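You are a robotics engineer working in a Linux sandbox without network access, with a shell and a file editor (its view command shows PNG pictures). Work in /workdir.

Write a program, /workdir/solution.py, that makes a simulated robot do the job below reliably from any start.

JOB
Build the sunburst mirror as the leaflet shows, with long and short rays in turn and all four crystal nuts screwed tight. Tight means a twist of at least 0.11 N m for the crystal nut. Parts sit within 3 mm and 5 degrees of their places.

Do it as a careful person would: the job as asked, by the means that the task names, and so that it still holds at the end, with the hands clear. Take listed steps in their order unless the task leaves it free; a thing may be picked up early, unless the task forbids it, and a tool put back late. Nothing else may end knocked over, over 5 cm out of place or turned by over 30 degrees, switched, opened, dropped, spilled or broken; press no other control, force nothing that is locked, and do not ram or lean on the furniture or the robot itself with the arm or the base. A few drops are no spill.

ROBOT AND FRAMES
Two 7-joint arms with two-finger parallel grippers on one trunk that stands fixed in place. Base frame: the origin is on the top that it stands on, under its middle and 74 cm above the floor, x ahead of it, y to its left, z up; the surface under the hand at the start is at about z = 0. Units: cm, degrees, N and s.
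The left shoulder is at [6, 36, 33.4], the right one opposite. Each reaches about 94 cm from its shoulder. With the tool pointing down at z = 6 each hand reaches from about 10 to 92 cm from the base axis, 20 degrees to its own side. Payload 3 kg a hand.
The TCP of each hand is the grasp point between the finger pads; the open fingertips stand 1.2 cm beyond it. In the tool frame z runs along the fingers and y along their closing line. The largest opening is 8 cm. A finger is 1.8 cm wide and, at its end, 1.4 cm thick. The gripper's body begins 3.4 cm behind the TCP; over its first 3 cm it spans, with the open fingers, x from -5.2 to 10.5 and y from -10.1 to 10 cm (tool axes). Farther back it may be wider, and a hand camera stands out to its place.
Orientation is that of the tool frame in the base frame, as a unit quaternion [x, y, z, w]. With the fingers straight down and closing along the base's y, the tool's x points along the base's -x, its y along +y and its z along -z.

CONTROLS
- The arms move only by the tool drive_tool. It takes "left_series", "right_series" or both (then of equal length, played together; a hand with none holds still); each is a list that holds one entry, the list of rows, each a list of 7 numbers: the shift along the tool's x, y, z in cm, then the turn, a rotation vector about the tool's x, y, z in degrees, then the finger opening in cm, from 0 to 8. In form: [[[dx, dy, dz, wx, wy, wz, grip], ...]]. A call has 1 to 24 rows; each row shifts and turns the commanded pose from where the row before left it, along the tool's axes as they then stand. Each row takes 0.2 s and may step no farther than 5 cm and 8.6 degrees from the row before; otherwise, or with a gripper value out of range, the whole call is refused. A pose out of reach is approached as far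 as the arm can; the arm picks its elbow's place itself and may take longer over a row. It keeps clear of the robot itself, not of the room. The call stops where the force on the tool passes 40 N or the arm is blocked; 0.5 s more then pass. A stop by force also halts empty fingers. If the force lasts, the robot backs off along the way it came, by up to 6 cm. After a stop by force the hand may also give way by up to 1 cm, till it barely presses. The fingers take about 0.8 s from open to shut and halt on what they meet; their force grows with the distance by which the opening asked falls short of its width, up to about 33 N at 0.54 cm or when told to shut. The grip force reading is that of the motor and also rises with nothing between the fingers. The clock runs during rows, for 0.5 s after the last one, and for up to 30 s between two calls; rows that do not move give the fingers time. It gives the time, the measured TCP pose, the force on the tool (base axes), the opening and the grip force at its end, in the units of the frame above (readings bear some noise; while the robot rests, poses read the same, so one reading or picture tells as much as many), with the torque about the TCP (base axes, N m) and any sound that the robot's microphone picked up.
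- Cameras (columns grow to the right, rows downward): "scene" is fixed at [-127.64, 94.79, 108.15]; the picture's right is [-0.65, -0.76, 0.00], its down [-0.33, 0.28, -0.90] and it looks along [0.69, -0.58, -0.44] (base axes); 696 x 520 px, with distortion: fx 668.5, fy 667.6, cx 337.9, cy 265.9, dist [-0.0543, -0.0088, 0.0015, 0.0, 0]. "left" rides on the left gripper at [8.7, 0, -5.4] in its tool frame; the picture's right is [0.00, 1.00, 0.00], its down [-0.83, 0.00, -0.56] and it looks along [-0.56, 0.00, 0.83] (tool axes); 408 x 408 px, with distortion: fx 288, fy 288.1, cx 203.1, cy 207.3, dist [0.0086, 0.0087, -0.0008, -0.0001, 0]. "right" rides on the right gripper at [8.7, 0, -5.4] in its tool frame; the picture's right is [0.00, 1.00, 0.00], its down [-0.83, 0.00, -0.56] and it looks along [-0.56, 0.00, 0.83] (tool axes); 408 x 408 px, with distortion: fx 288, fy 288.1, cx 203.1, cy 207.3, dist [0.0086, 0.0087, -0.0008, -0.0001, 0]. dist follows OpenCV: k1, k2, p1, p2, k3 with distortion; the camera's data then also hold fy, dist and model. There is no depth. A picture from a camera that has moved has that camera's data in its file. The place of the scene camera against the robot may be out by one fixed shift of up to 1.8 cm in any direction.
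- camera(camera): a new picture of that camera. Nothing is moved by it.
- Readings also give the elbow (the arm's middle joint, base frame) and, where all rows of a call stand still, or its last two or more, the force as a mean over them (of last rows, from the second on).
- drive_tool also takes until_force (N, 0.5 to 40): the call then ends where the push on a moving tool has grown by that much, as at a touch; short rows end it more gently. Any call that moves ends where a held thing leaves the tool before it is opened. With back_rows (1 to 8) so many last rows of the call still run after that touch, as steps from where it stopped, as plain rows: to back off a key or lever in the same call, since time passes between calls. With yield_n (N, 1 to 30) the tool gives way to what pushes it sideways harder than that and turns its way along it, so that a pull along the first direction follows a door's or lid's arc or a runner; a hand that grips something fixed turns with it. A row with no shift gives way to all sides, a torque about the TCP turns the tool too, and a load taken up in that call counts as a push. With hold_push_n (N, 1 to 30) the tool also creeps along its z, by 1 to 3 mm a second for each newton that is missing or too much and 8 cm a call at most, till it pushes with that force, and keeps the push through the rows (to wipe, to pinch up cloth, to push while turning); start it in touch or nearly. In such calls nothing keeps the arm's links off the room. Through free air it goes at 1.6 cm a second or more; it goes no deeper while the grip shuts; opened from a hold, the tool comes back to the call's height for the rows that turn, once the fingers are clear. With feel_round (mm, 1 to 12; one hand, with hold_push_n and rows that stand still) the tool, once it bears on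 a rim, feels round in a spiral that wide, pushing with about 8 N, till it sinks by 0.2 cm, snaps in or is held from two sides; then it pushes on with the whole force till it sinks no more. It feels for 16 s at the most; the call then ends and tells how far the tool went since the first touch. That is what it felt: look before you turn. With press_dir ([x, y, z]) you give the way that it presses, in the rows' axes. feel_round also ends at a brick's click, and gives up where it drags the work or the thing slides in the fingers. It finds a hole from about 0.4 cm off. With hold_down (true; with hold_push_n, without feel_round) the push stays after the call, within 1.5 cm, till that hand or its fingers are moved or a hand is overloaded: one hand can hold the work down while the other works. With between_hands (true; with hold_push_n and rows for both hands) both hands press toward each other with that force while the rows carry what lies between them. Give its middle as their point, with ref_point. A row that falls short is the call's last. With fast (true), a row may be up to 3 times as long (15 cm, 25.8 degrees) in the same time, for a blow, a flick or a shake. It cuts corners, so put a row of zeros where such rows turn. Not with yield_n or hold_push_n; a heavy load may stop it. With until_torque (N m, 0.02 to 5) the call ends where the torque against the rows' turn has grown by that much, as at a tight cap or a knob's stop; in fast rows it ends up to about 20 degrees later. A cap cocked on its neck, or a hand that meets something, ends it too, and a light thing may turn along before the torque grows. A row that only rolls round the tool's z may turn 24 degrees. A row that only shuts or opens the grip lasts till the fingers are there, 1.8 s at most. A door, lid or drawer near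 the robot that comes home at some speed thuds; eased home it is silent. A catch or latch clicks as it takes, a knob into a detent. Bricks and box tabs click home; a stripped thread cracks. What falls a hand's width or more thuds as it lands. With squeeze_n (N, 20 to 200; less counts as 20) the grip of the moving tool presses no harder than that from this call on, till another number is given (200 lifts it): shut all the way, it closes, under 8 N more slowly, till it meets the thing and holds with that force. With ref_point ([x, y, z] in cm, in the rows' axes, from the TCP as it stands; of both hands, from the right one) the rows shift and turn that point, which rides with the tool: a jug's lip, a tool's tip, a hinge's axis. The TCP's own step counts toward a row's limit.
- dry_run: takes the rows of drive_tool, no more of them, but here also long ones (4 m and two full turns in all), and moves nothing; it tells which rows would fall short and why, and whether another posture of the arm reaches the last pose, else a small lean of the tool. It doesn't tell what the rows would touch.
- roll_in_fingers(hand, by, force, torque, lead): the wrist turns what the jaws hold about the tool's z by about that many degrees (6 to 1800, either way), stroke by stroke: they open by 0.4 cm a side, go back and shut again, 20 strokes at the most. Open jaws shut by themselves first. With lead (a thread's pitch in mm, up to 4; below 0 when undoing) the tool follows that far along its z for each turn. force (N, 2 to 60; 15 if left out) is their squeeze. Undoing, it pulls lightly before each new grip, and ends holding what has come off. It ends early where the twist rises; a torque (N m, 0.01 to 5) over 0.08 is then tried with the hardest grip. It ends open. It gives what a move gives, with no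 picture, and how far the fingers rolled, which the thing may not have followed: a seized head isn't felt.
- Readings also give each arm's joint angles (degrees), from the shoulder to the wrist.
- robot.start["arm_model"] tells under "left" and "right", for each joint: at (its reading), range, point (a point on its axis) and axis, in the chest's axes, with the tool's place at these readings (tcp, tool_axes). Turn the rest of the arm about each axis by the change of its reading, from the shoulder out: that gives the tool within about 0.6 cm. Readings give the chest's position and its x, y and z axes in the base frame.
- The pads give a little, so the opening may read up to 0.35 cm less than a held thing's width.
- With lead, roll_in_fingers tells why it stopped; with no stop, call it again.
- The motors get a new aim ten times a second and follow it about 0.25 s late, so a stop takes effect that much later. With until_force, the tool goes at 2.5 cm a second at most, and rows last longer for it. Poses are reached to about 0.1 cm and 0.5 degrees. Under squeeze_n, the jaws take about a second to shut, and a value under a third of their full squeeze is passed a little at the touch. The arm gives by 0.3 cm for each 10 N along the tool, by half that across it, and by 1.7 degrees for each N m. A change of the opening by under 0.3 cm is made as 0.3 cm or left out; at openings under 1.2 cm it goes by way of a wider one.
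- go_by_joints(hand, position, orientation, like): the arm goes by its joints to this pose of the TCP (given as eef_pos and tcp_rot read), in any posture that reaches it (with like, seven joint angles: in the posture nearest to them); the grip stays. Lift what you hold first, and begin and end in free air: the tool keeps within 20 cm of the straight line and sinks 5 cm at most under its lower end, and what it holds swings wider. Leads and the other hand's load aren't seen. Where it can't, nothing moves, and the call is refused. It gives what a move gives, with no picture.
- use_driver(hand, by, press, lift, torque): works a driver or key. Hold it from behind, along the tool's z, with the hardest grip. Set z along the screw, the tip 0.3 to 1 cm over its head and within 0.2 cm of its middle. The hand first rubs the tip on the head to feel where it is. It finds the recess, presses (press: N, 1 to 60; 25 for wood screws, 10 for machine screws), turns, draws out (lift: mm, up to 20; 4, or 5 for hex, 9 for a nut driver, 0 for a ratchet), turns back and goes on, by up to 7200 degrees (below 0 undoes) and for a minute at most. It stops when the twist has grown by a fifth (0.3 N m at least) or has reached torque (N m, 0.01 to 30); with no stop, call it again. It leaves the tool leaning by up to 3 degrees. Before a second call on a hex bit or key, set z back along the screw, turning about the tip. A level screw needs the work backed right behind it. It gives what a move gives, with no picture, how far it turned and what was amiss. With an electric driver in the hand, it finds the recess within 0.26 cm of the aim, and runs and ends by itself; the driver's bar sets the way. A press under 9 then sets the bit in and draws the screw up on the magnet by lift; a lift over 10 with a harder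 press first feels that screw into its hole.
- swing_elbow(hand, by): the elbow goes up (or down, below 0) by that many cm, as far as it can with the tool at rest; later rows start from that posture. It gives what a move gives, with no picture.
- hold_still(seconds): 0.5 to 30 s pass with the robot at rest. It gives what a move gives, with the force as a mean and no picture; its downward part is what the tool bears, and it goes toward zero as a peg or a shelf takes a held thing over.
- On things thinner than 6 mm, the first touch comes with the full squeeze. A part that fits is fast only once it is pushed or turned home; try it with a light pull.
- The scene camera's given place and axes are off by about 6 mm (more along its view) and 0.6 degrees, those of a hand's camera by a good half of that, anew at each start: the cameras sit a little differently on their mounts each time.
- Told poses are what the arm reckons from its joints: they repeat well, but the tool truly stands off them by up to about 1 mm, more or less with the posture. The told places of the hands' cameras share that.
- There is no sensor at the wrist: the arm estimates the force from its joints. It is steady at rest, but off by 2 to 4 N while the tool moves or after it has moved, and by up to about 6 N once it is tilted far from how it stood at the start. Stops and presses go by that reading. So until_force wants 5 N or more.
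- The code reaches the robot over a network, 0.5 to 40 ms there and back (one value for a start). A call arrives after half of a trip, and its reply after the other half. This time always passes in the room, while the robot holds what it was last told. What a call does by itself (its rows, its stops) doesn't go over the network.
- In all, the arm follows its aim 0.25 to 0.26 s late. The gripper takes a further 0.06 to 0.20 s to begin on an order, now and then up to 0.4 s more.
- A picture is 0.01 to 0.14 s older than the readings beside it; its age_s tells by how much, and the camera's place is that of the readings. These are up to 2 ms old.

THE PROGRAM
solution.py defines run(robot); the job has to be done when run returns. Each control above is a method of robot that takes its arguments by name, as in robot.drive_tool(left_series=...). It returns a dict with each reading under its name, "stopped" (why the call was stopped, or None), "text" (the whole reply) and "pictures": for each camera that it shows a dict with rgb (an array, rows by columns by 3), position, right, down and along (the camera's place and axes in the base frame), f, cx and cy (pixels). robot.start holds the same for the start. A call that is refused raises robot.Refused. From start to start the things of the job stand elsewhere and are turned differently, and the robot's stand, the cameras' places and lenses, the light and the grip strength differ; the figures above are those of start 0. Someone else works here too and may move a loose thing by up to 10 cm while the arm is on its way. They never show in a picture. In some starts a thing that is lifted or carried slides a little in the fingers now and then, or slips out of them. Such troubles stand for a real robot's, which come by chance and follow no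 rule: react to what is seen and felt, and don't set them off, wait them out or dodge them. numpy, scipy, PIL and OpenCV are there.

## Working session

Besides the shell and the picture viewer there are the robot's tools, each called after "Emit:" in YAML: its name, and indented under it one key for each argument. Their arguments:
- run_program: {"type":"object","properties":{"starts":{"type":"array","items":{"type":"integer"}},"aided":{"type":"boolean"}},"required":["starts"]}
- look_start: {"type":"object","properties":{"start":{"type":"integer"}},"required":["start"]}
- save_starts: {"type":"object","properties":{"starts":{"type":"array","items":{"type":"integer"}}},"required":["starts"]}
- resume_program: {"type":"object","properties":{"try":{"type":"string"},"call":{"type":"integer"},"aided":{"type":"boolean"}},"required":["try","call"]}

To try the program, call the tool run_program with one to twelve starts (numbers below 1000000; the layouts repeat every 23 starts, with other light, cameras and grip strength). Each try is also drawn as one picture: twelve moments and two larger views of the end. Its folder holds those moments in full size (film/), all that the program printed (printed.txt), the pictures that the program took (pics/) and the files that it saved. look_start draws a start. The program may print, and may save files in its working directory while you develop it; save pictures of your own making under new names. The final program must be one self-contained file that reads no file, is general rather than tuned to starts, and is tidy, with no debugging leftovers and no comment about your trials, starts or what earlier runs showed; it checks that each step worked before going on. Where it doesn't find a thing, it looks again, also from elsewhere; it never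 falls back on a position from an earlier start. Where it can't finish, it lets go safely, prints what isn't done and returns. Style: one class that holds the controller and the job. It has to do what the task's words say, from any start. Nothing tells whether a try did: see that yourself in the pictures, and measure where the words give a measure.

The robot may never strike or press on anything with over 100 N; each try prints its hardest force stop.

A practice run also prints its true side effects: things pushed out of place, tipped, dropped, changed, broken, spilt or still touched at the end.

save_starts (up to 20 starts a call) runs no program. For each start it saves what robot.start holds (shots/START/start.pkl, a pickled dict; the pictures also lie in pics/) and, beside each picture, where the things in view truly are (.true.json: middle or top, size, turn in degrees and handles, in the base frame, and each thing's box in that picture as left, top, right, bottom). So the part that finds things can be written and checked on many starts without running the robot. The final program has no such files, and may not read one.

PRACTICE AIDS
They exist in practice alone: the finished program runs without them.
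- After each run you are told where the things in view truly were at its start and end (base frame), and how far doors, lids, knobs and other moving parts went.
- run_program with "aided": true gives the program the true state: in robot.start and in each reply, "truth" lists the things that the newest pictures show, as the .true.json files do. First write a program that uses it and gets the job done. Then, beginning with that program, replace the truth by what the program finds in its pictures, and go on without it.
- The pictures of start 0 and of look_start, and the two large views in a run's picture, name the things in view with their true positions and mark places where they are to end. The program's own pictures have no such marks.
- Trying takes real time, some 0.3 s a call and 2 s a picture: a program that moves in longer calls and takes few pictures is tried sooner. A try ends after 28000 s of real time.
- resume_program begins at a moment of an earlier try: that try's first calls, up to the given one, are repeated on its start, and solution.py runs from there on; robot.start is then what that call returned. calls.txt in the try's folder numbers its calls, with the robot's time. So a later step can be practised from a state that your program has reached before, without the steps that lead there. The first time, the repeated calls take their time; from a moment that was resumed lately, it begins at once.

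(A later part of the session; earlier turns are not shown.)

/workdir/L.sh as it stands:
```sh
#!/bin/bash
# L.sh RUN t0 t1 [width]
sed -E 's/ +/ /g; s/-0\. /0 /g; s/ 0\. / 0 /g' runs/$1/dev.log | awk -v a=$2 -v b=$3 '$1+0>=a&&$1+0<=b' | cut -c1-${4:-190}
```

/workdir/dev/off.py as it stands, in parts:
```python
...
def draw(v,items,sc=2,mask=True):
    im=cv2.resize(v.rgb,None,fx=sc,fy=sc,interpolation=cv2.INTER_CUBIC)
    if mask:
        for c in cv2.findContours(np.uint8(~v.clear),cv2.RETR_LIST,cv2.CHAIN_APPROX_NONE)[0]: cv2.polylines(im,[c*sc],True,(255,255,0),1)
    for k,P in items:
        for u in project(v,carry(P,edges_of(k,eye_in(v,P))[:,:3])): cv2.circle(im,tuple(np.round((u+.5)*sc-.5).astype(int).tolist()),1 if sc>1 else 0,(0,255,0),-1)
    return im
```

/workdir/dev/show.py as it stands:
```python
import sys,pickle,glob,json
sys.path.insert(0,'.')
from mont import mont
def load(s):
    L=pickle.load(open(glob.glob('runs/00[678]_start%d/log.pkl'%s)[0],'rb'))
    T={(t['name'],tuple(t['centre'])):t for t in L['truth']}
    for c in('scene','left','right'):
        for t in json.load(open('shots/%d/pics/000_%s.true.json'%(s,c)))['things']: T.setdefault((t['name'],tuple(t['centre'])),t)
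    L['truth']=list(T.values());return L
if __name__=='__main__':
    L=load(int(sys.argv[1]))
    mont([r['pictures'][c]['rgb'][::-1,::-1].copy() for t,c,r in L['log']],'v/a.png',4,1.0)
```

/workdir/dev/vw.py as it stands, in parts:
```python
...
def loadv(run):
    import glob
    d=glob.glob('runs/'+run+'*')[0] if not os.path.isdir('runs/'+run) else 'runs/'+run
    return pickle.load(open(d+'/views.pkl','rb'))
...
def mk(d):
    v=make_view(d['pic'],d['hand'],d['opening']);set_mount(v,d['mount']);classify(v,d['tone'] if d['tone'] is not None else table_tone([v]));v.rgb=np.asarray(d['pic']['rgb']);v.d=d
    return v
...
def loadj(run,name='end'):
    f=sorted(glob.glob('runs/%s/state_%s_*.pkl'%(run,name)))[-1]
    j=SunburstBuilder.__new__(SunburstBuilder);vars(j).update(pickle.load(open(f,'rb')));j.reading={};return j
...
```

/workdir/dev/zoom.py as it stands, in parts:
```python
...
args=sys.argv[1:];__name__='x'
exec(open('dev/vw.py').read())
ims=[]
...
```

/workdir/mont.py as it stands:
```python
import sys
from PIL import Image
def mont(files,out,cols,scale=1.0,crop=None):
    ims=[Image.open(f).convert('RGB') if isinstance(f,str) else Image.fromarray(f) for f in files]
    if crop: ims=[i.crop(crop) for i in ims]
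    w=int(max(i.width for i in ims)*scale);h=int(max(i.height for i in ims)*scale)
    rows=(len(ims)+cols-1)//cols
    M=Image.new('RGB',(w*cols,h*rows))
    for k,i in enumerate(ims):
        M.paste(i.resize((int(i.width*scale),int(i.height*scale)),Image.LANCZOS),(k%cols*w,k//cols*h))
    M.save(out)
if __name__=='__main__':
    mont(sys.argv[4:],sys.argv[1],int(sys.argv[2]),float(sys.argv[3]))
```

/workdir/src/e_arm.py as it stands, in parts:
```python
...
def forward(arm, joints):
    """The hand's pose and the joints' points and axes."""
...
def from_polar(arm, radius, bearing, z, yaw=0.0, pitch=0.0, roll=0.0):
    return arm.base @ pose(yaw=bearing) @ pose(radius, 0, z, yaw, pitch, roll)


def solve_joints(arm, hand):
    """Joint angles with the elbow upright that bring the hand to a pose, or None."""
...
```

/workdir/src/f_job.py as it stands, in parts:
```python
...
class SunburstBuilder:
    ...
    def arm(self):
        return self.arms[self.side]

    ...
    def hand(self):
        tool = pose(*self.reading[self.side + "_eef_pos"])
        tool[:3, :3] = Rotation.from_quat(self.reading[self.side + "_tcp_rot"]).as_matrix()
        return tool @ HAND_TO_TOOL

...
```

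View /workdir/v/a.png

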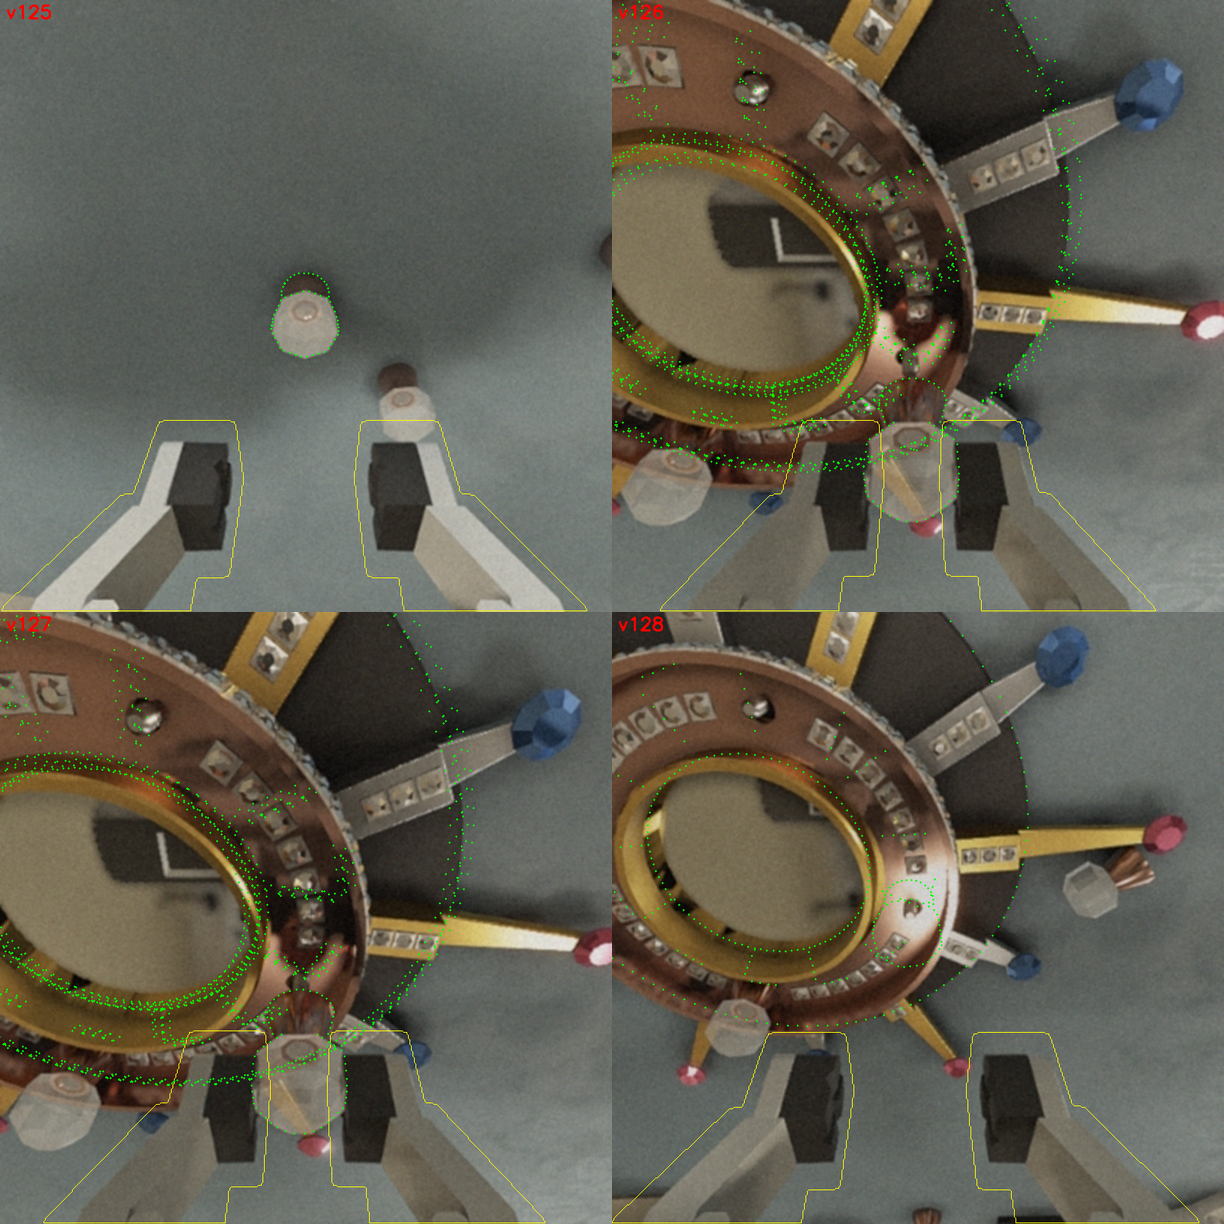

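```bash
cd /workdir && export OMP_NUM_THREADS=1 OPENBLAS_NUM_THREADS=1 && ./L.sh 017_start43 555 580 170 | cut -c1-170 | tail -22;  ./L.sh 017_start43 631 645 170 | cut -c1-170 | tail -22; ./L.sh 017_start43 738 752 170 | cut -c1-170 | tail -12
```

```text
 558.6 .369 drive 10 (45.76,57.40,33.04 y28.1 t20.4) w2.40 F [0.7, -0.3, -0.4] T -0.04 q [ -4 -5 121 0] 
 560.1 .370 drive 2 (45.78,57.39,33.04 y28.1 t20.4) w7.99 F [0.7, -0.1, -0.3] T -0.04 q [ -4 -5 121 0] 
 563.1 .371 go_by (24.47,5.08,30.99 y-59.0 t27.2) w7.99 F [2.5, -0.6, -1.1] T 0.19 q [-14 3 135 0] 
 564.1 .372 hold_ (24.52,5.10,31.00 y-59.1 t27.2) w7.99 F [2.5, -0.9, -1.3] T 0.18 q [-14 3 135 0] 
 564.1 look v97
 565.7 .374 drive 2 (24.52,5.10,30.99 y-59.1 t27.2) w2.38 F [2.6, -0.6, -1.4] T 0.19 q [-14 3 135 0] 
 567.9 .375 drive 8 (22.98,5.11,7.53 y-85.1 t0.3) w2.38 F [-0.8, -0.7, 1.4] T 0.13 q [ 5 4 164 -22] 
 567.9 recognise short ray(22.67,8.11,0.00 y-85.3 t0.0)
 567.9 look v98
 567.9 fit short ray q0.88 n75 d [ 0.02 -0.04 0 0 0 0.55] (22.56,8.02,0.00 y-85.0 t0.0) 
 567.9 fit short ray q0.92 n75 d [ 0.02 0 0. 0 0 0. ] (22.56,7.99,0.00 y-85.0 t0.0) 
 567.9 fit short ray q0.83 n75 d [ 0.04 -0.13 0 0 0 0.38] (22.55,8.07,0.00 y-84.9 t0.0) 
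 567.9 fit short ray q0.92 n75 d [-0.01 0 0. 0 0 -0.07] (22.56,7.99,0.00 y-85.0 t0.0) 
 567.9 <recognise True cpu0
 569.0 .377 drive 2 (22.79,4.87,3.65 y-85.1 t0.2) w2.38 F [-0.4, 1.0, 1.7] T 0.15 q [ 14 1 162 -23] 
 570.9 .378 drive 7 (22.88,4.98,1.54 y-85.1 t0.2) w2.38 F [-1.8, 1.0, 1.0] T 0.22 q [ 19 1 161 -22] 
 572.0 .379 drive 2 (22.87,4.97,1.55 y-85.1 t0.3) w1.32 F [-2.2, 0.2, -0.5] T 0.2 q [ 19 -1 161 -22] 
 573.1 .380 drive 3 (22.83,5.01,3.63 y-85.1 t0.5) w1.32 F [-0.8, 0.4, -1.5] T -0.07 q [ 14 1 162 -22] 
 573.1 put_in
 576.0 .381 drive 15 (40.79,45.23,3.71 y-91.5 t0.4) w0.00 F [0.1, -0.4, -0.6] T 0.01 q [ 14 6 161 -99] stopped in row 11 (left hand): the held thing left the tool; the co
 577.3 .382 drive 4 (40.73,45.25,7.69 y-91.5 t0.3) w0.00 F [0.5, 1.3, -1.2] T -0.07 q [ 5 12 163 -104] 
 577.3 search (40.86,48.25,2.16 y-91.5 t0.4)
 631.2 .430 go_by (19.55,69.42,30.99 y68.1 t27.0) w7.99 F [-1.6, -0.3, 1.2] T 0.23 q [-14 -4 135 1] 
 631.2 pick short ray(39.91,40.34,0.00 y-85.8 t0.0)
 631.2 turn_to (39.91,40.34,0.00 y-85.8 t0.0)
 631.2 rise
 634.5 .431 drive 4 (22.91,77.73,32.99 y67.8 t20.1) w7.99 F [-0.1, -0.8, -0.3] T 0.06 q [ -4 -5 121 0] 
 635.4 .432 drive 2 (22.92,77.73,32.99 y67.8 t20.1) w7.99 F [-0.1, -1.4, -0.2] T 0.07 q [ -4 -5 121 0] 
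 637.7 .433 go_by (41.74,40.57,30.96 y7.4 t26.9) w7.99 F [-1.1, 1.1, 0.4] T -0.04 q [-14 0 135 0] 
 638.7 .434 hold_ (41.73,40.62,30.98 y7.3 t26.9) w7.99 F [0.0, 1.3, 0.7] T -0.03 q [-14 0 135 0] 
 638.7 look v114
 640.3 .436 drive 2 (41.72,40.65,30.97 y7.3 t26.9) w2.38 F [0.0, 1.4, 0.9] T -0.03 q [-14 0 135 0] 
 643.7 .437 drive 14 (40.07,37.28,7.51 y-85.8 t0.3) w2.38 F [-0.8, 1.3, 2.1] T 0.15 q [ 4 -5 166 -88] 
 643.7 recognise short ray(39.91,40.34,0.00 y-85.8 t0.0)
 643.7 look v115
 643.7 fit short ray q0.49 n75 d [-0.01 -0.15 0 0 0. -1.4 ] (39.90,40.24,-0.00 y-85.4 t0.0) 
 643.7 fit short ray q0.51 n75 d [-0.12 0.01 0 0 0. -0.36] (39.93,40.04,-0.00 y-85.8 t0.0) 
 643.7 fit short ray q0.37 n75 d [ 0.02 -0.06 0 0. 0 1.03] (39.85,40.31,0.00 y-84.7 t0.0) 
 643.7 fit short ray q0.55 n75 d [0 -0.06 0 0 0 0.65] (39.80,40.23,-0.00 y-84.1 t0.0) 
 643.7 search (39.91,40.34,0.00 y-85.8 t0.0)
 745.3 .528 go_by (41.72,40.59,31.01 y7.3 t26.9) w7.99 F [1.3, 0.0, 0.6] T 0.11 q [-14 0 135 0] 
 746.3 .529 hold_ (41.73,40.70,31.02 y7.4 t26.9) w7.99 F [1.0, 0.1, 0.8] T 0.12 q [-14 0 135 0] 
 746.3 look v143
 747.9 .531 drive 2 (41.73,40.69,31.01 y7.4 t26.9) w2.38 F [1.0, 0.4, 0.7] T 0.14 q [-14 0 135 0] 
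 751.3 .532 drive 14 (40.05,37.43,7.53 y-85.8 t0.1) w2.38 F [1.4, 0.0, 0.3] T 0.08 q [ 3 -4 166 -89] 
 751.3 recognise short ray(39.89,40.38,0.00 y-85.6 t0.0)
 751.3 look v144
 751.3 fit short ray q0.41 n75 d [ 0 -0.12 0 0 0. -1.66] (39.93,40.12,-0.00 y-85.7 t0.0) 
 751.3 fit short ray q0.53 n75 d [-0.01 0.02 0 0 0 -0.31] (39.95,40.22,-0.00 y-86.0 t0.0) 
 751.3 fit short ray q0.49 n75 d [-0.02 0 0 0 0. 0.18] (39.89,40.40,-0.00 y-85.5 t0.0) 
 751.3 fit short ray q0.52 n75 d [-0.06 0.04 0 0 0 -0.49] (39.95,40.22,-0.00 y-86.0 t0.0) 
 751.3 search (39.89,40.38,0.00 y-85.6 t0.0)
```

```bash
cd /workdir && export OMP_NUM_THREADS=1 OPENBLAS_NUM_THREADS=1 && ./L.sh 017_start44 1337 1368 170 | cut -c1-150 | tail -8;./L.sh 017_start44 1092 1122 170 | cut -c1-150 | tail -6; ./L.sh 017_start40 460 520 170 | grep -v 'look\|fit\|measure' | cut -c1-170 | head -42; cat > /tmp/m.py <<'E'
__name__='x'
exec(open('dev/vw.py').read())
ims=[]
for a in sys.argv[1:]:
    r,ts=a.split(':');V=loadv(r)
    for t in ts.split(','):
        i=int(t) if t[0]!='t' else next(k for k,d in enumerate(V) if d['time']>=float(t[1:]))
        v=mk(V[i]);im=draw(v,[] if os.environ.get('RAW') else [(k,P_) for k,P_,q,w in sorted(V[i]['fits'],key=lambda f:-f[2])[:2]],2,False)
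        cv2.putText(im,'%s v%d'%(r[-2:],i),(8,24),0,.8,(255,0,0),2);ims.append(im)
n=len(ims);mont(ims,'v/a.png',2 if n<=4 else 3 if n<=9 else 4,1 if n<=2 else .75 if n<=4 else .6 if n<=9 else .45)
E
cp /tmp/m.py dev/mv.py; RAW=1 python dev/mv.py 017_start43:115 017_start35:t562 017_start44:t1367,t1443,t1445 017_start40:t470,t476,t508,t515
```

```text
1358.5 .731 drive 3 (21.95,-18.91,5.08 y-70.9 t0.2) w3.38 F [1.5, -1.2, 0.7] T 0.12 q [ 31 0 122 3] 
1360.5 .732 drive 7 (22.02,-18.82,2.94 y-71.0 t0.2) w3.38 F [0.9, -2.0, 0.3] T 0.24 q [ 34 0 121 3] 
1361.6 .733 drive 2 (21.93,-18.89,2.94 y-71.0 t0.3) w2.02 F [0.2, -1.2, 0.1] T 0.13 q [ 34 0 120 3] 
1362.7 .734 drive 3 (21.98,-18.89,5.09 y-71.0 t0.1) w2.02 F [0.7, -0.5, 0.7] T 0.06 q [ 31 0 122 3] 
1362.7 put_in
1365.3 .735 drive 18 (27.28,-2.43,6.44 y-27.1 t0.0) w0.00 F [0.4, -0.6, 0.0] T 0.14 q [ 16 -8 148 28] stopped in row 10 (left hand): the held thing le
1366.7 .736 drive 4 (27.27,-2.36,10.43 y-27.1 t0.0) w0.00 F [0.7, -0.5, 0.2] T -0.05 q [ 8 -10 149 31] 
1366.7 search (27.32,-2.45,3.50 y85.4 t0.0)
1117.1 .650 drive 2 (50.94,66.39,1.89 y36.8 t0.1) w0.40 F [0.6, -0.6, 1.4] T 0.15 q [ 33 -1 126 2] 
1118.3 .651 drive 3 (51.02,66.39,4.03 y36.4 t0.4) w0.40 F [-0.2, -0.4, -0.1] T 0.02 q [ 30 -1 127 2] 
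1118.3 put_in
1120.0 .652 drive 24 (40.95,59.57,8.37 y36.4 t0.4) w0.00 F [0.4, -1.0, 0.2] T 0.04 q [ 10 -2 152 2] stopped in row 4 (left hand): the held thing left 
1121.1 .653 drive 3 (40.95,59.60,12.39 y36.4 t0.4) w0.00 F [1.2, -1.4, 0.4] T -0.05 q [ 3 -3 153 3] 
1121.1 search (38.51,62.99,6.52 y96.4 t0.4)
 461.1 .279 drive 3 (21.33,-8.28,8.71 y-153.6 t31.7) w1.30 F [0.9, -0.3, -1.0] T -0.03 q [ 23 35 133 -30] 
 462.5 .280 drive 4 (27.05,-17.20,4.52 y-153.8 t32.1) w1.28 F [1.0, 0.2, -2.4] T -0.09 q [ 41 30 111 -34] 
 462.5 line_up (-2.65,4.59,0.59 y120.0 t0.0) 1.8100000000000005 0.4
 463.6 .282 drive 2 (27.08,-17.29,4.35 y-153.9 t33.6) w1.28 F [0.5, 0.6, -1.8] T -0.12 q [ 42 29 110 -34] 
 464.7 .284 drive 2 (26.94,-17.22,4.13 y-154.1 t34.2) w1.28 F [0.1, 0.5, -1.8] T -0.09 q [ 42 29 111 -33] 
 464.7 line_up (-2.71,4.69,0.59 y120.0 t0.0) 1.55 0.12
 464.7 sink (-2.65,4.59,0.59 y120.0 t0.0)
 467.1 .286 drive 13 (27.15,-17.23,3.36 y-154.1 t34.1) w1.28 F [-0.2, 1.5, 0.4] T -0.18 q [ 43 29 110 -33] stopped in row 9 (left hand): the force on the tool changed by 
 477.6 .287 drive 5 (26.85,-17.06,2.82 y-153.9 t33.9) w1.30 F [1.3, 1.7, 0.2] T -0.16 q [ 43 28 111 -32] stopped in row 5 (left hand): it sank and bears again, or is held
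 477.6 <sink False cpu0
 478.5 .288 drive 2 (26.96,-17.28,4.14 y-154.4 t33.8) w1.30 F [1.1, 1.6, -1.6] T -0.24 q [ 42 29 111 -34] 
 478.5 line_up (-2.71,4.69,0.59 y120.0 t0.0) 1.55 0.12
 479.6 .290 drive 2 (26.85,-17.09,4.12 y-154.3 t34.3) w1.30 F [1.5, 0.9, -2.1] T -0.18 q [ 41 29 111 -33] 
 479.6 sink (-2.65,4.59,0.59 y120.0 t0.0)
 482.4 .292 drive 13 (26.89,-17.08,2.84 y-153.9 t34.3) w1.30 F [1.3, 1.1, -0.6] T -0.03 q [ 43 28 110 -32] stopped in row 11 (left hand): the force on the tool changed by
 497.3 .293 drive 5 (26.84,-16.98,2.78 y-154.7 t34.4) w1.28 F [-0.5, 0.9, 0.8] T -0.21 q [ 42 27 111 -32] stopped in row 5 (left hand): it sank and bears again, or is hel
 497.3 <sink False cpu0
 498.2 .294 drive 2 (26.84,-17.14,4.11 y-154.3 t34.2) w1.28 F [0.1, 0.7, -2.5] T -0.24 q [ 41 28 111 -33] 
 498.2 line_up (-2.71,4.69,0.59 y120.0 t0.0) 1.55 0.12
 498.2 sink (-2.65,4.59,0.59 y120.0 t0.0)
 501.3 .296 drive 12 (26.93,-17.04,2.78 y-154.0 t34.3) w1.30 F [-0.9, 0.8, -1.6] T -0.13 q [ 43 27 110 -32] stopped in row 12 (left hand): the force on the tool changed b
 506.0 .297 drive 5 (26.85,-16.95,2.79 y-153.3 t34.2) w1.28 F [-0.1, 0.6, -0.9] T -0.09 q [ 42 27 111 -31] stopped in row 5 (left hand): it sank and bears again, or is he
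 506.0 <sink False cpu0
 507.1 .298 drive 3 (27.03,-16.97,4.37 y-153.9 t34.2) w1.30 F [0.8, 1.0, -0.6] T -0.14 q [ 41 28 111 -33] 
 507.1 park
 509.8 .299 drive 7 (19.93,5.00,4.31 y-115.8 t34.7) w1.30 F [4.8, -1.3, 0.5] T -0.21 q [ 21 31 145 -5] 
 510.8 .301 drive 2 (19.90,4.96,4.01 y-116.0 t34.7) w1.30 F [2.6, -0.5, 0.6] T -0.17 q [ 22 31 145 -5] stopped in row 2 (left hand): the force on the tool passed its limi
 511.7 .302 drive 10 (19.91,4.97,4.01 y-116.1 t34.9) w1.30 F [1.6, 0.9, 0.7] T -0.12 q [ 22 31 145 -6] stopped in row 2 (left hand): the force on the tool changed by as m
 512.9 .303 drive 2 (19.90,4.98,4.01 y-115.7 t34.7) w2.39 F [0.6, 0.2, -0.5] T -0.13 q [ 22 31 145 -5] 
 514.2 .304 drive 4 (19.92,4.98,9.07 y-115.7 t34.7) w2.39 F [0.5, 1.4, -2.0] T -0.12 q [ 12 35 148 -13] 
 514.2 find_disc
 516.8 .305 drive 10 (37.00,-17.83,21.95 y-60.0 t10.0) w2.39 F [0.3, 0.1, -0.2] T -0.13 q [27 28 99 9] 
 518.3 .306 drive 2 (36.97,-17.76,21.93 y-60.0 t10.1) w8.00 F [0.0, -0.1, -0.5] T -0.14 q [ 27 28 100 9] 
```

View /workdir/v/a.png

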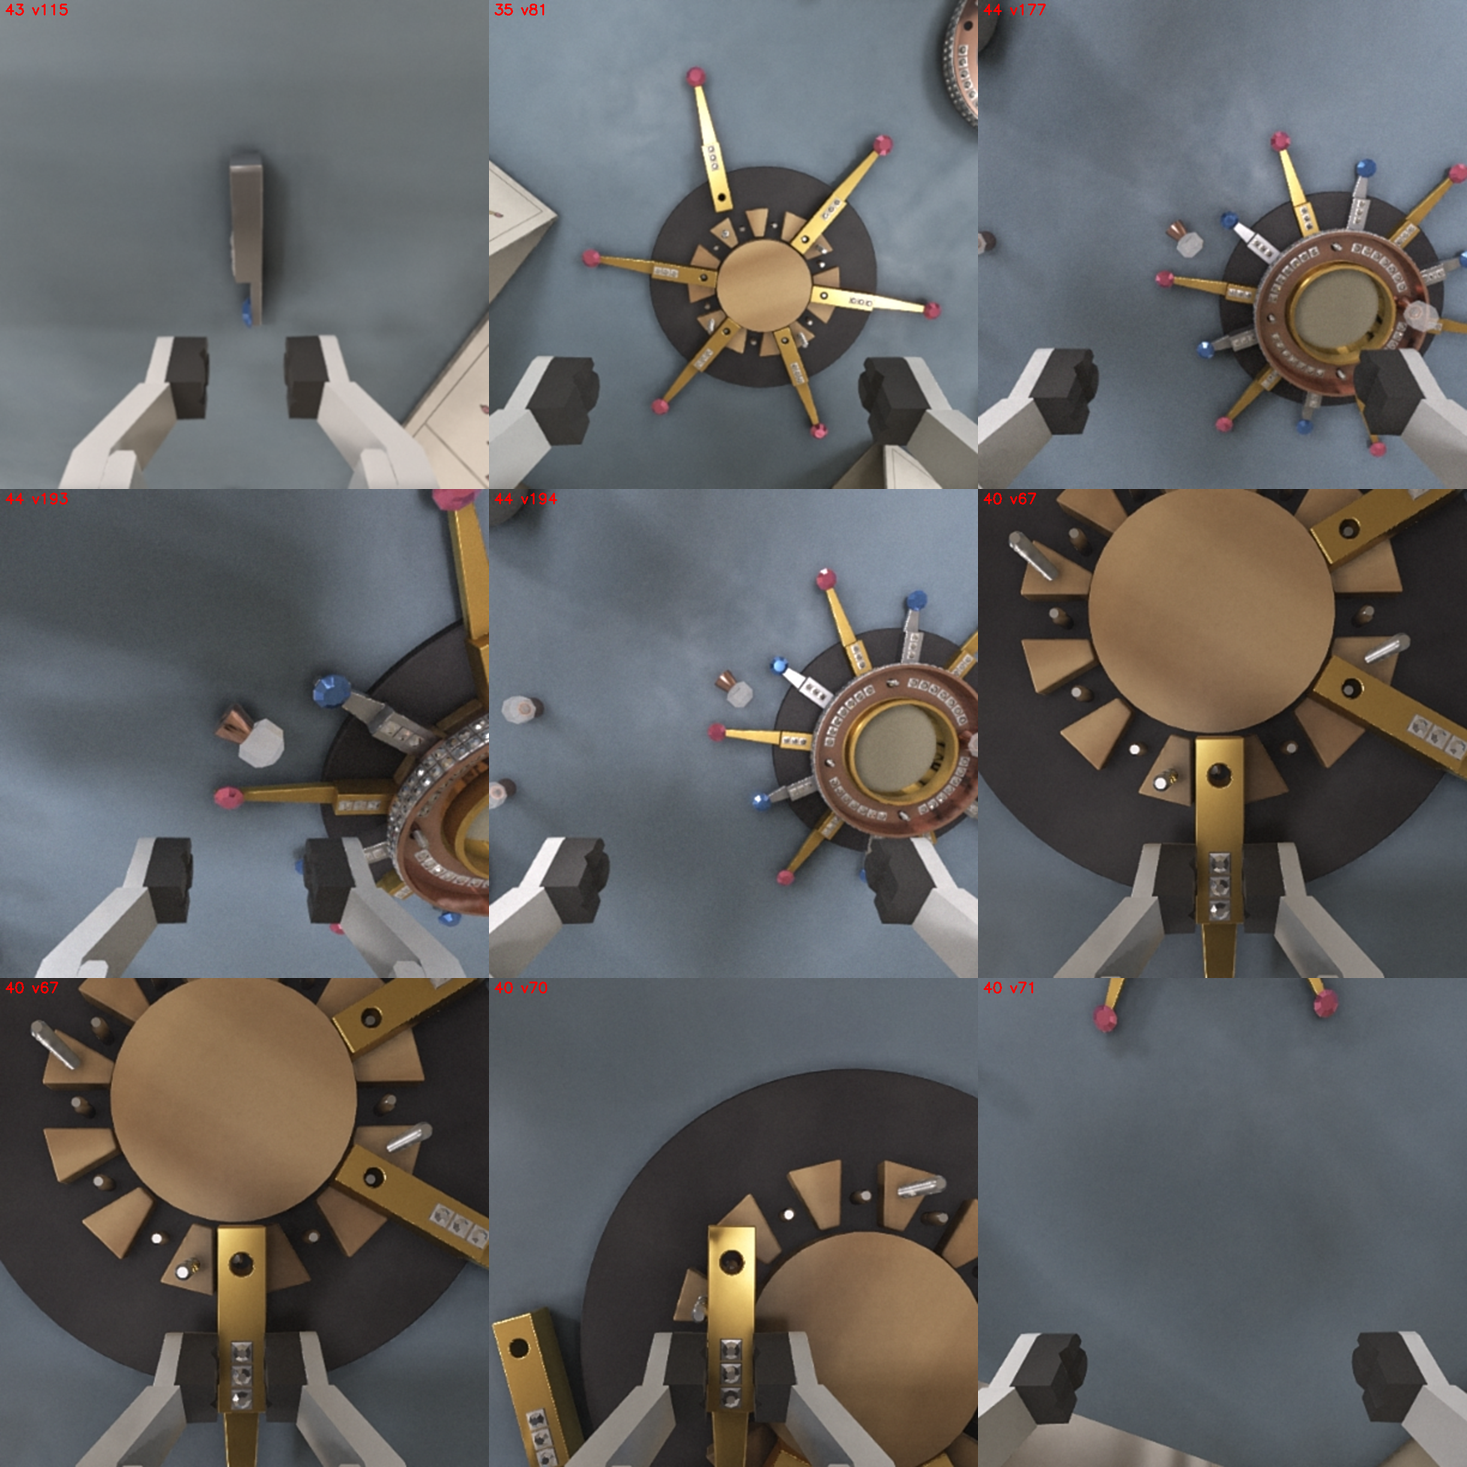

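```bash
cd /workdir && f(){ ./L.sh $1 $2 $3 330 | grep -v 'look\|fit \|recognise' | sed 's/(the readings are from after the stop)//; s/the force on the tool//' | cut -c1-$4; }; f 017_start59 595 607 260; f 017_start38 387 401 200;  f 017_start44 767 830 130 | grep -v "search\|free_up"; f 017_start39 444 460 150
```

```text
 595.8 .405 drive 2 (40.29,-46.96,30.97 y-17.9 t26.8) w2.42 F [0.2, -0.3, 1.9] T -0.03 q [-14 -1 135 0] 
 595.8 free_up short ray(42.34,-47.70,0.00 y-97.3 t0.0)
 595.8 draw_out short ray(42.34,-47.70,0.00 y-97.3 t0.0) (41.41,-49.73,2.54 y-21.2 t10.0) (-3.46,2.00,0.00 y0.0 t0.0)
 599.7 .406 drive 2 (40.25,-47.07,30.96 y-17.9 t26.8) w0.00 F [0.8, 0.1, 1.6] T -0.01 q [-14 -1 135 0] 
 601.7 .407 drive 7 (42.35,-49.97,8.46 y-21.0 t10.3) w0.00 F [1.6, -1.0, -1.1] T 0.14 q [ 8 -3 151 -1] 
 603.2 .409 drive 4 (41.53,-49.75,2.86 y-21.7 t9.9) w0.00 F [2.0, -1.6, 0.3] T -0.08 q [ 18 -3 151 -1] 
 605.1 .410 drive 7 (41.58,-49.76,2.60 y-21.7 t9.7) w0.00 F [0.3, -0.9, 8.1] T -0.04 q [ 19 -3 151 -2] 
 606.5 .411 drive 6 (39.22,-48.41,2.60 y-21.6 t9.6) w0.00 F [0.5, -0.6, 4.1] T -0.09 q [ 16 -2 156 -1] stopped in row 5 (right hand):  passed its limit at 63 N ; the commanded pose is now the measured one
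 387.0 .240 drive 4 (16.75,16.30,7.19 y138.6 t12.8) w2.39 F [-1.0, -0.4, -0.1] T -0.01 q [ 30 27 123 -31] 
 387.0 check_seated long ray(18.76,14.38,2.15 y139.4 t0.3)
 387.0 <check_seated True cpu0
 387.0 <put_in True cpu1
 387.0 add long ray
 387.0 pick long ray(8.55,-15.55,0.00 y83.5 t0.0)
 387.0 turn_to (8.55,-15.55,0.00 y83.5 t0.0)
 387.0 free_up long ray(8.55,-15.55,0.00 y83.5 t0.0)
 387.0 draw_out long ray(8.55,-15.55,0.00 y83.5 t0.0) (8.69,-13.31,2.69 y18.0 t32.0) (3.46,-2.00,0.00 y0.0 t0.0)
 392.3 .242 drive 2 (16.74,16.30,7.17 y138.6 t12.8) w0.00 F [-1.0, -0.4, -0.2] T -0.02 q [ 30 27 123 -31] 
 396.3 .243 drive 17 (11.64,-12.32,7.89 y17.8 t31.7) w0.00 F [-0.5, 1.9, -0.5] T -0.25 q [ -2 27 168 15] 
 397.8 .245 drive 4 (8.82,-13.41,2.94 y18.7 t32.3) w0.00 F [-0.3, 1.1, -0.4] T 0.02 q [ 11 29 168 10] 
 398.9 .246 drive 7 (8.86,-13.40,2.72 y18.7 t32.3) w0.00 F [-0.8, -0.3, -1.0] T -0.17 q [ 12 29 168 10] stopped in row 3 (right hand):  passed its limit at 48 N ; the commanded pose is now the measure
 400.6 .247 drive 6 (12.36,-15.37,2.69 y18.7 t32.3) w0.00 F [-3.9, 3.8, 8.3] T -0.03 q [ 11 24 168 8] 
 767.2 .461 drive 4 (46.46,0.24,7.73 y49.7 t0.7) w2.37 F [1.3, -0.8, -0.5] T -0.2 q [ 24 5 129 95] 
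 767.2 check_seated short ray(44.68,-2.03,2.15 y47.3 t0.6)
 767.2 <check_seated True cpu0
 767.2 <put_in True cpu1
 767.2 <add None cpu19
 767.2 add short ray
 767.2 pick short ray(20.64,34.71,0.00 y121.0 t0.0)
 767.2 turn_to (20.64,34.71,0.00 y121.0 t0.0)
 767.2 draw_out short ray(20.64,34.71,0.00 y121.0 t0.0) (19.70,36.92,2.66 y42.9 t50.0) (13.86,8.00,0.00 y0.0 t0.0)
 773.3 .463 drive 2 (46.47,0.23,7.71 y49.7 t0.6) w0.00 F [1.2, -0.8, -0.5] T -0.19 q [ 24 5 129 95] 
 778.3 .464 drive 20 (23.08,40.09,6.55 y42.9 t49.8) w0.00 F [-0.1, -1.8, -1.1] T 0.03 q [ 11 -36 162 -3] 
 779.9 .466 drive 4 (19.77,36.91,2.96 y42.7 t50.2) w0.00 F [-0.2, -2.2, -0.9] T -0.15 q [ 18 -28 166 -11] 
 781.8 .467 drive 7 (19.82,36.89,2.71 y42.5 t50.4) w0.00 F [-0.5, -0.3, 14.8] T 0.01 q [ 19 -27 166 -11] 
 786.7 .468 drive 22 (33.45,44.86,1.53 y42.7 t50.7) w0.00 F [-4.5, -3.8, 3.8] T -0.06 q [ 33 -28 138 -8] 
 787.9 .469 drive 3 (36.97,48.06,5.26 y42.6 t50.3) w0.00 F [0.6, -1.9, -1.0] T -0.07 q [ 31 -30 132 -6] 
 788.9 .470 swing (36.96,48.02,5.26 y42.6 t50.3) w0.00 F [-0.4, -1.6, -1.2] T -0.05 q [ 28 -21 132 -2] | left hand out of reach, a
 791.0 .471 drive 7 (39.29,43.78,22.04 y13.6 t25.1) w0.00 F [-0.2, -1.8, -0.1] T -0.1 q [-12 -19 146 4] 
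 792.7 .472 drive 2 (39.28,43.81,22.00 y13.6 t25.0) w7.95 F [0.2, -1.3, -0.3] T -0.16 q [-12 -19 146 3] 
 795.6 .474 drive 8 (39.21,43.74,27.95 y53.1 t24.9) w7.95 F [-0.8, -0.3, 0.4] T 0.01 q [-21 -19 146 32] 
 796.5 .475 drive 2 (39.22,43.73,27.95 y53.0 t25.0) w7.95 F [-0.8, -0.4, 0.4] T 0.01 q [-21 -19 146 32] 
 796.5 <pick False cpu6
 796.5 pick short ray(20.79,34.79,0.00 y119.2 t0.0)
 796.5 turn_to (20.79,34.79,0.00 y119.2 t0.0)
 798.7 .477 drive 2 (39.21,43.73,27.94 y53.0 t25.0) w2.40 F [-0.8, -0.4, 0.4] T 0.0 q [-21 -19 146 32] 
 798.7 draw_out short ray(20.79,34.79,0.00 y119.2 t0.0) (19.91,37.03,2.66 y43.3 t50.0) (13.86,8.00,0.00 y0.0 t0.0)
 803.9 .478 drive 2 (39.21,43.73,27.94 y53.0 t25.0) w0.00 F [-0.7, -0.3, 0.4] T 0.01 q [-21 -19 146 32] 
 806.3 .479 drive 9 (23.27,40.08,6.53 y43.2 t49.9) w0.00 F [-0.1, -2.5, -0.6] T -0.07 q [ 10 -24 162 -1] 
 807.9 .481 drive 4 (19.98,37.16,2.96 y43.3 t49.9) w0.00 F [-0.3, -1.8, -1.2] T -0.02 q [ 16 -18 166 -7] 
 809.8 .482 drive 7 (20.03,37.11,2.70 y43.1 t50.0) w0.00 F [-0.5, -1.6, 12.5] T -0.01 q [ 17 -18 166 -7] 
 814.0 .483 drive 18 (33.68,45.10,1.53 y43.3 t50.3) w0.00 F [-4.3, -4.3, 5.5] T 0.03 q [ 30 -19 138 -4] 
 815.1 .484 drive 3 (37.20,48.27,5.29 y43.2 t49.9) w0.00 F [-0.4, -2.2, -1.4] T -0.15 q [ 28 -22 132 -2] 
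 817.1 .485 drive 7 (39.43,44.01,22.01 y13.6 t25.1) w0.00 F [0.3, -1.0, -1.1] T -0.11 q [-11 -19 146 3] 
 818.9 .486 drive 2 (39.44,44.01,22.00 y13.6 t25.1) w7.95 F [0.3, -1.0, -1.2] T -0.1 q [-11 -19 146 3] 
 821.7 .488 drive 8 (39.42,44.02,27.94 y53.4 t25.1) w7.95 F [-0.1, -1.1, -0.4] T -0.08 q [-20 -19 145 32] 
 822.6 .489 drive 2 (39.43,44.01,27.93 y53.4 t25.1) w7.95 F [-0.2, -1.0, -0.4] T -0.08 q [-20 -19 145 32] 
 822.6 <pick False cpu5
 822.6 pick short ray(20.99,34.88,0.00 y118.3 t0.0)
 822.6 turn_to (20.99,34.88,0.00 y118.3 t0.0)
 825.0 .491 drive 2 (39.43,44.01,27.93 y53.4 t25.1) w2.43 F [-0.2, -1.0, -0.4] T -0.09 q [-20 -19 145 32] 
 825.0 draw_out short ray(20.99,34.88,0.00 y118.3 t0.0) (20.15,37.14,2.66 y43.7 t50.0) (11.31,11.31,0.00 y0.0 t0.0)
 829.5 .492 drive 2 (39.43,44.01,27.93 y53.4 t25.1) w0.00 F [-0.2, -1.0, -0.5] T -0.09 q [-20 -19 145 32] 
 444.3 .298 drive 4 (20.10,-1.10,7.05 y-175.6 t0.2) w2.40 F [-0.2, 1.8, -2.2] T 0.08 q [ 12 25 155 -93] 
 444.3 check_seated long ray(22.94,-0.91,2.13 y-175.5 t0.1)
 444.3 <check_seated True cpu0
 444.3 <put_in True cpu1
 444.3 add long ray
 444.3 pick long ray(14.45,43.26,0.00 y117.0 t0.0)
 444.3 turn_to (14.45,43.26,0.00 y117.0 t0.0)
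 444.3 rise
 448.2 .300 drive 15 (22.02,-6.09,33.03 y-69.3 t20.2) w2.40 F [1.1, 1.0, -2.5] T 0.11 q [ -5 30 121 -2] 
 449.5 .301 drive 2 (22.01,-6.08,33.02 y-69.3 t20.2) w7.97 F [1.2, 0.9, -2.3] T 0.16 q [ -5 30 121 -2] 
 451.2 .302 go_by (40.87,27.18,30.95 y-14.1 t27.0) w7.97 F [0.9, 0.6, -2.1] T 0.1 q [-14 3 135 -1] 
 453.4 .303 go_by (33.27,59.50,30.95 y40.7 t27.0) w7.97 F [2.5, 1.1, -0.2] T 0.02 q [-14 -3 135 1] 
 454.4 .304 hold_ (33.33,59.42,30.97 y40.7 t27.0) w7.97 F [2.5, 1.4, -0.2] T 0.02 q [-14 -3 135 1] 
 456.1 .306 drive 2 (33.33,59.43,30.96 y40.7 t27.0) w2.42 F [2.5, 1.4, -0.4] T 0.0 q [-14 -3 135 1] 
 456.1 free_up long ray(14.45,43.26,0.00 y117.0 t0.0)
 456.1 <free_up False cpu1
 456.1 Traceback (most recent call last):
 456.1 CHECKPOINT end 306
```

```bash
cd /workdir && export OMP_NUM_THREADS=1 OPENBLAS_NUM_THREADS=1 && cat dev/off.py | head -30; cat > /tmp/ik.py <<'E'
__name__='x'
exec(open('dev/vw.py').read())
np.set_printoptions(precision=1,suppress=True,linewidth=200)
j=loadj('017_start38','survey');arm=j.arm
print(arm.limits.T, arm.sense)
h,p,a=forward(arm,np.array([0,15,0,168,0,10,0.]));print(p,h[:3,3])
def ik(hand,q):
    for _ in range(80):
        reached,points,axes=forward(arm,q)
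        miss=np.r_[hand[:3,3]-reached[:3,3],20*cv2.Rodrigues(hand[:3,:3]@reached[:3,:3].T)[0][:,0]]
        if np.linalg.norm(miss)<.02: return q
        J=np.vstack([np.cross(axes,reached[:3,3]-points).T,20*axes.T])
        s=np.degrees(J.T@np.linalg.solve(J@J.T+.5*np.eye(6),miss))
        q=np.clip(q+s*min(1,20/abs(s).max()),arm.limits[:,0]+3,arm.limits[:,1]-3)
rng=np.random.default_rng(0)
for r in (26,23,20,17,14):
  for z in (1.5,7.5):
    sols=[]
    for k in range(40):
        q=ik(from_polar(arm,r,0,z,rng.choice([0,90,180,-90])),rng.uniform(*arm.limits.T)*[.4,.3,.4,0,1,.2,1]+[0,0,0,160,0,0,0])
        if q is not None: sols.append(q)
    sols.sort(key=lambda q:abs(q[4]))
    print(r,z,len(sols),*(sols[:1]+sols[len(sols)//2:][:1]+sols[-1:]))
for pitch in (0,12,22,32,42,50):
    print(pitch,[min(r for r in np.arange(8,40,.5) if solve_joints(arm,from_polar(arm,r,0,z,0,pitch)) is not None) for z in (1.5,4,7.5)])
E
python /tmp/ik.py
```

```text
"""offline helpers"""
import sys,pickle,glob,time
sys.path.insert(0,'dev');sys.path.insert(0,'.')
from show import load
from mont import mont
for f in sorted(glob.glob('src/[a-y]_*.py')): exec(compile(open(f).read(),f,'exec'),globals())
np.set_printoptions(precision=2,suppress=True,linewidth=160)
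def hand_of(reply,h):
    T=pose(*reply[h+'_eef_pos']);T[:3,:3]=Rotation.from_quat(reply[h+'_tcp_rot']).as_matrix();return T@HAND_TO_TOOL
def survey_views(s):
    L=load(s);d=pickle.load(open(f'shots/{s}/start.pkl','rb'));out=[]
    for t,c,r in L['log']:
        v0=make_view(d['pictures'][c],np.eye(4),8);M=np.linalg.solve(v0.told,hand_of(d,c))
        v=make_view(r['pictures'][c],np.eye(4),8);v.hand=v.told@M;set_mount(v,np.eye(4));v.tag=t;v.cam=c;v.rgb=r['pictures'][c]['rgb'];out.append(v)
    return L,out
NAMES={'long gold ray':'long ray','short silver ray':'short ray','gold-rimmed mirror':'mirror','copper bezel':'bezel','crystal nut':'nut','backing disc':'disc'}
def true_parts(T):
    out=[]
    for t in T:
        if t['name'] in NAMES:
            k=NAMES[t['name']];P=pose(*t['centre'][:2],0,t['yaw'])
            if k in GEM_AT: P=P@pose(x=-(GEM_AT[k]+.78+RAY_START)/2)
            out.append(SimpleNamespace(kind=k,pose=P))
    return out
def draw(v,items,sc=2,mask=True):
    im=cv2.resize(v.rgb,None,fx=sc,fy=sc,interpolation=cv2.INTER_CUBIC)
    if mask:
        for c in cv2.findContours(np.uint8(~v.clear),cv2.RETR_LIST,cv2.CHAIN_APPROX_NONE)[0]: cv2.polylines(im,[c*sc],True,(255,255,0),1)
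    for k,P in items:
        for u in project(v,carry(P,edges_of(k,eye_in(v,P))[:,:3])): cv2.circle(im,tuple(np.round((u+.5)*sc-.5).astype(int).tolist()),1 if sc>1 else 0,(0,255,0),-1)
[[-164.  -99. -164.    6. -164.  -33. -209.]
 [ 164.   99.  164.  174.  164.  179.  119.]] 1.0
[[  6.  -36.   33.4]
 [  6.  -36.   33.4]
 [ 14.2 -36.   63.9]
 [ 22.2 -36.   61.8]
 [ 28.4 -36.   23. ]
 [ 28.4 -36.   23. ]
 [ 34.6 -36.   10.6]] [ 32.3 -36.    0.9]
26 1.5 26 [-21.3  21.   34.9 169.2  61.  -13.6 -48.5] [   5.4   20.1   12.3  159.1  107.1   -4.3 -180.2] [   1.5   24.1   -7.2  147.5 -161.    -9.   -23.7]
26 7.5 9 [-59.7  29.   73.6 159.  111.7 -30.  -13.1] [-19.3  14.   24.8 150.  161.  -18.1 112.9] [-19.3  14.   24.8 150.  161.  -18.1 112.9]
23 1.5 23 [ -46.4   19.5   22.7  164.7 -110.8    7.9   -3.9] [ -18.1   19.    -0.7  160.8 -122.2   -0.3 -166.5] [   1.7   21.9    4.9  152.8  161.    -5.6 -154.9]
23 7.5 15 [ 124.4  -18.  -109.3  162.3  123.3  -20.4   69.1] [-22.3  10.9  28.7 155.6 160.4 -15.7 -65.1] [  21.6   10.8  -27.8  155.5 -161.   -15.7 -114. ]
20 1.5 21 [ -70.2   22.7   40.1  169.4 -116.1   16.1   84.6] [ -27.3   18.3    7.2  163.8 -131.8    3.    21.4] [  5.9  20.    2.  158.  161.   -2.1  26.7]
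20 7.5 5 [ 118.8  -13.8 -101.2  167.8  124.3  -16.5  -18.3] [-26.4   7.8  33.5 160.9 161.  -13.3  25.3] [ -26.3    7.8   33.5  160.9  161.   -13.3 -154.6]
17 1.5 20 [ 60.7  19.6 -30.9 170.9 128.1  12.7 -97.6] [  36.    17.8  -13.8  167.5  138.7    6.4 -206. ] [ 11.4  18.4  -1.5 163.1 161.    1.5  28.9]
17 7.5 8 [-58.6   6.7  73.4 168.6 145.5 -11.4  48.7] [-38.2   4.9  46.7 166.2 161.  -11.  -63. ] [  38.2    4.9  -46.7  166.2 -161.   -11.  -117. ]
14 1.5 7 [ -38.3   17.3   15.6  170.6 -147.8    8.6   34.6] [  28.6   17.1  -10.4  169.3  153.6    6.9 -135.1] [ 18.8  17.2  -5.9 168.  161.    5.4  32. ]
14 7.5 0
0 [np.float64(30.0), np.float64(31.0), np.float64(32.0)]
12 [np.float64(26.0), np.float64(27.0), np.float64(28.0)]
22 [np.float64(22.0), np.float64(23.0), np.float64(24.0)]
32 [np.float64(18.0), np.float64(19.0), np.float64(20.0)]
42 [np.float64(14.0), np.float64(15.0), np.float64(16.0)]
50 [np.float64(10.5), np.float64(11.5), np.float64(13.0)]
```

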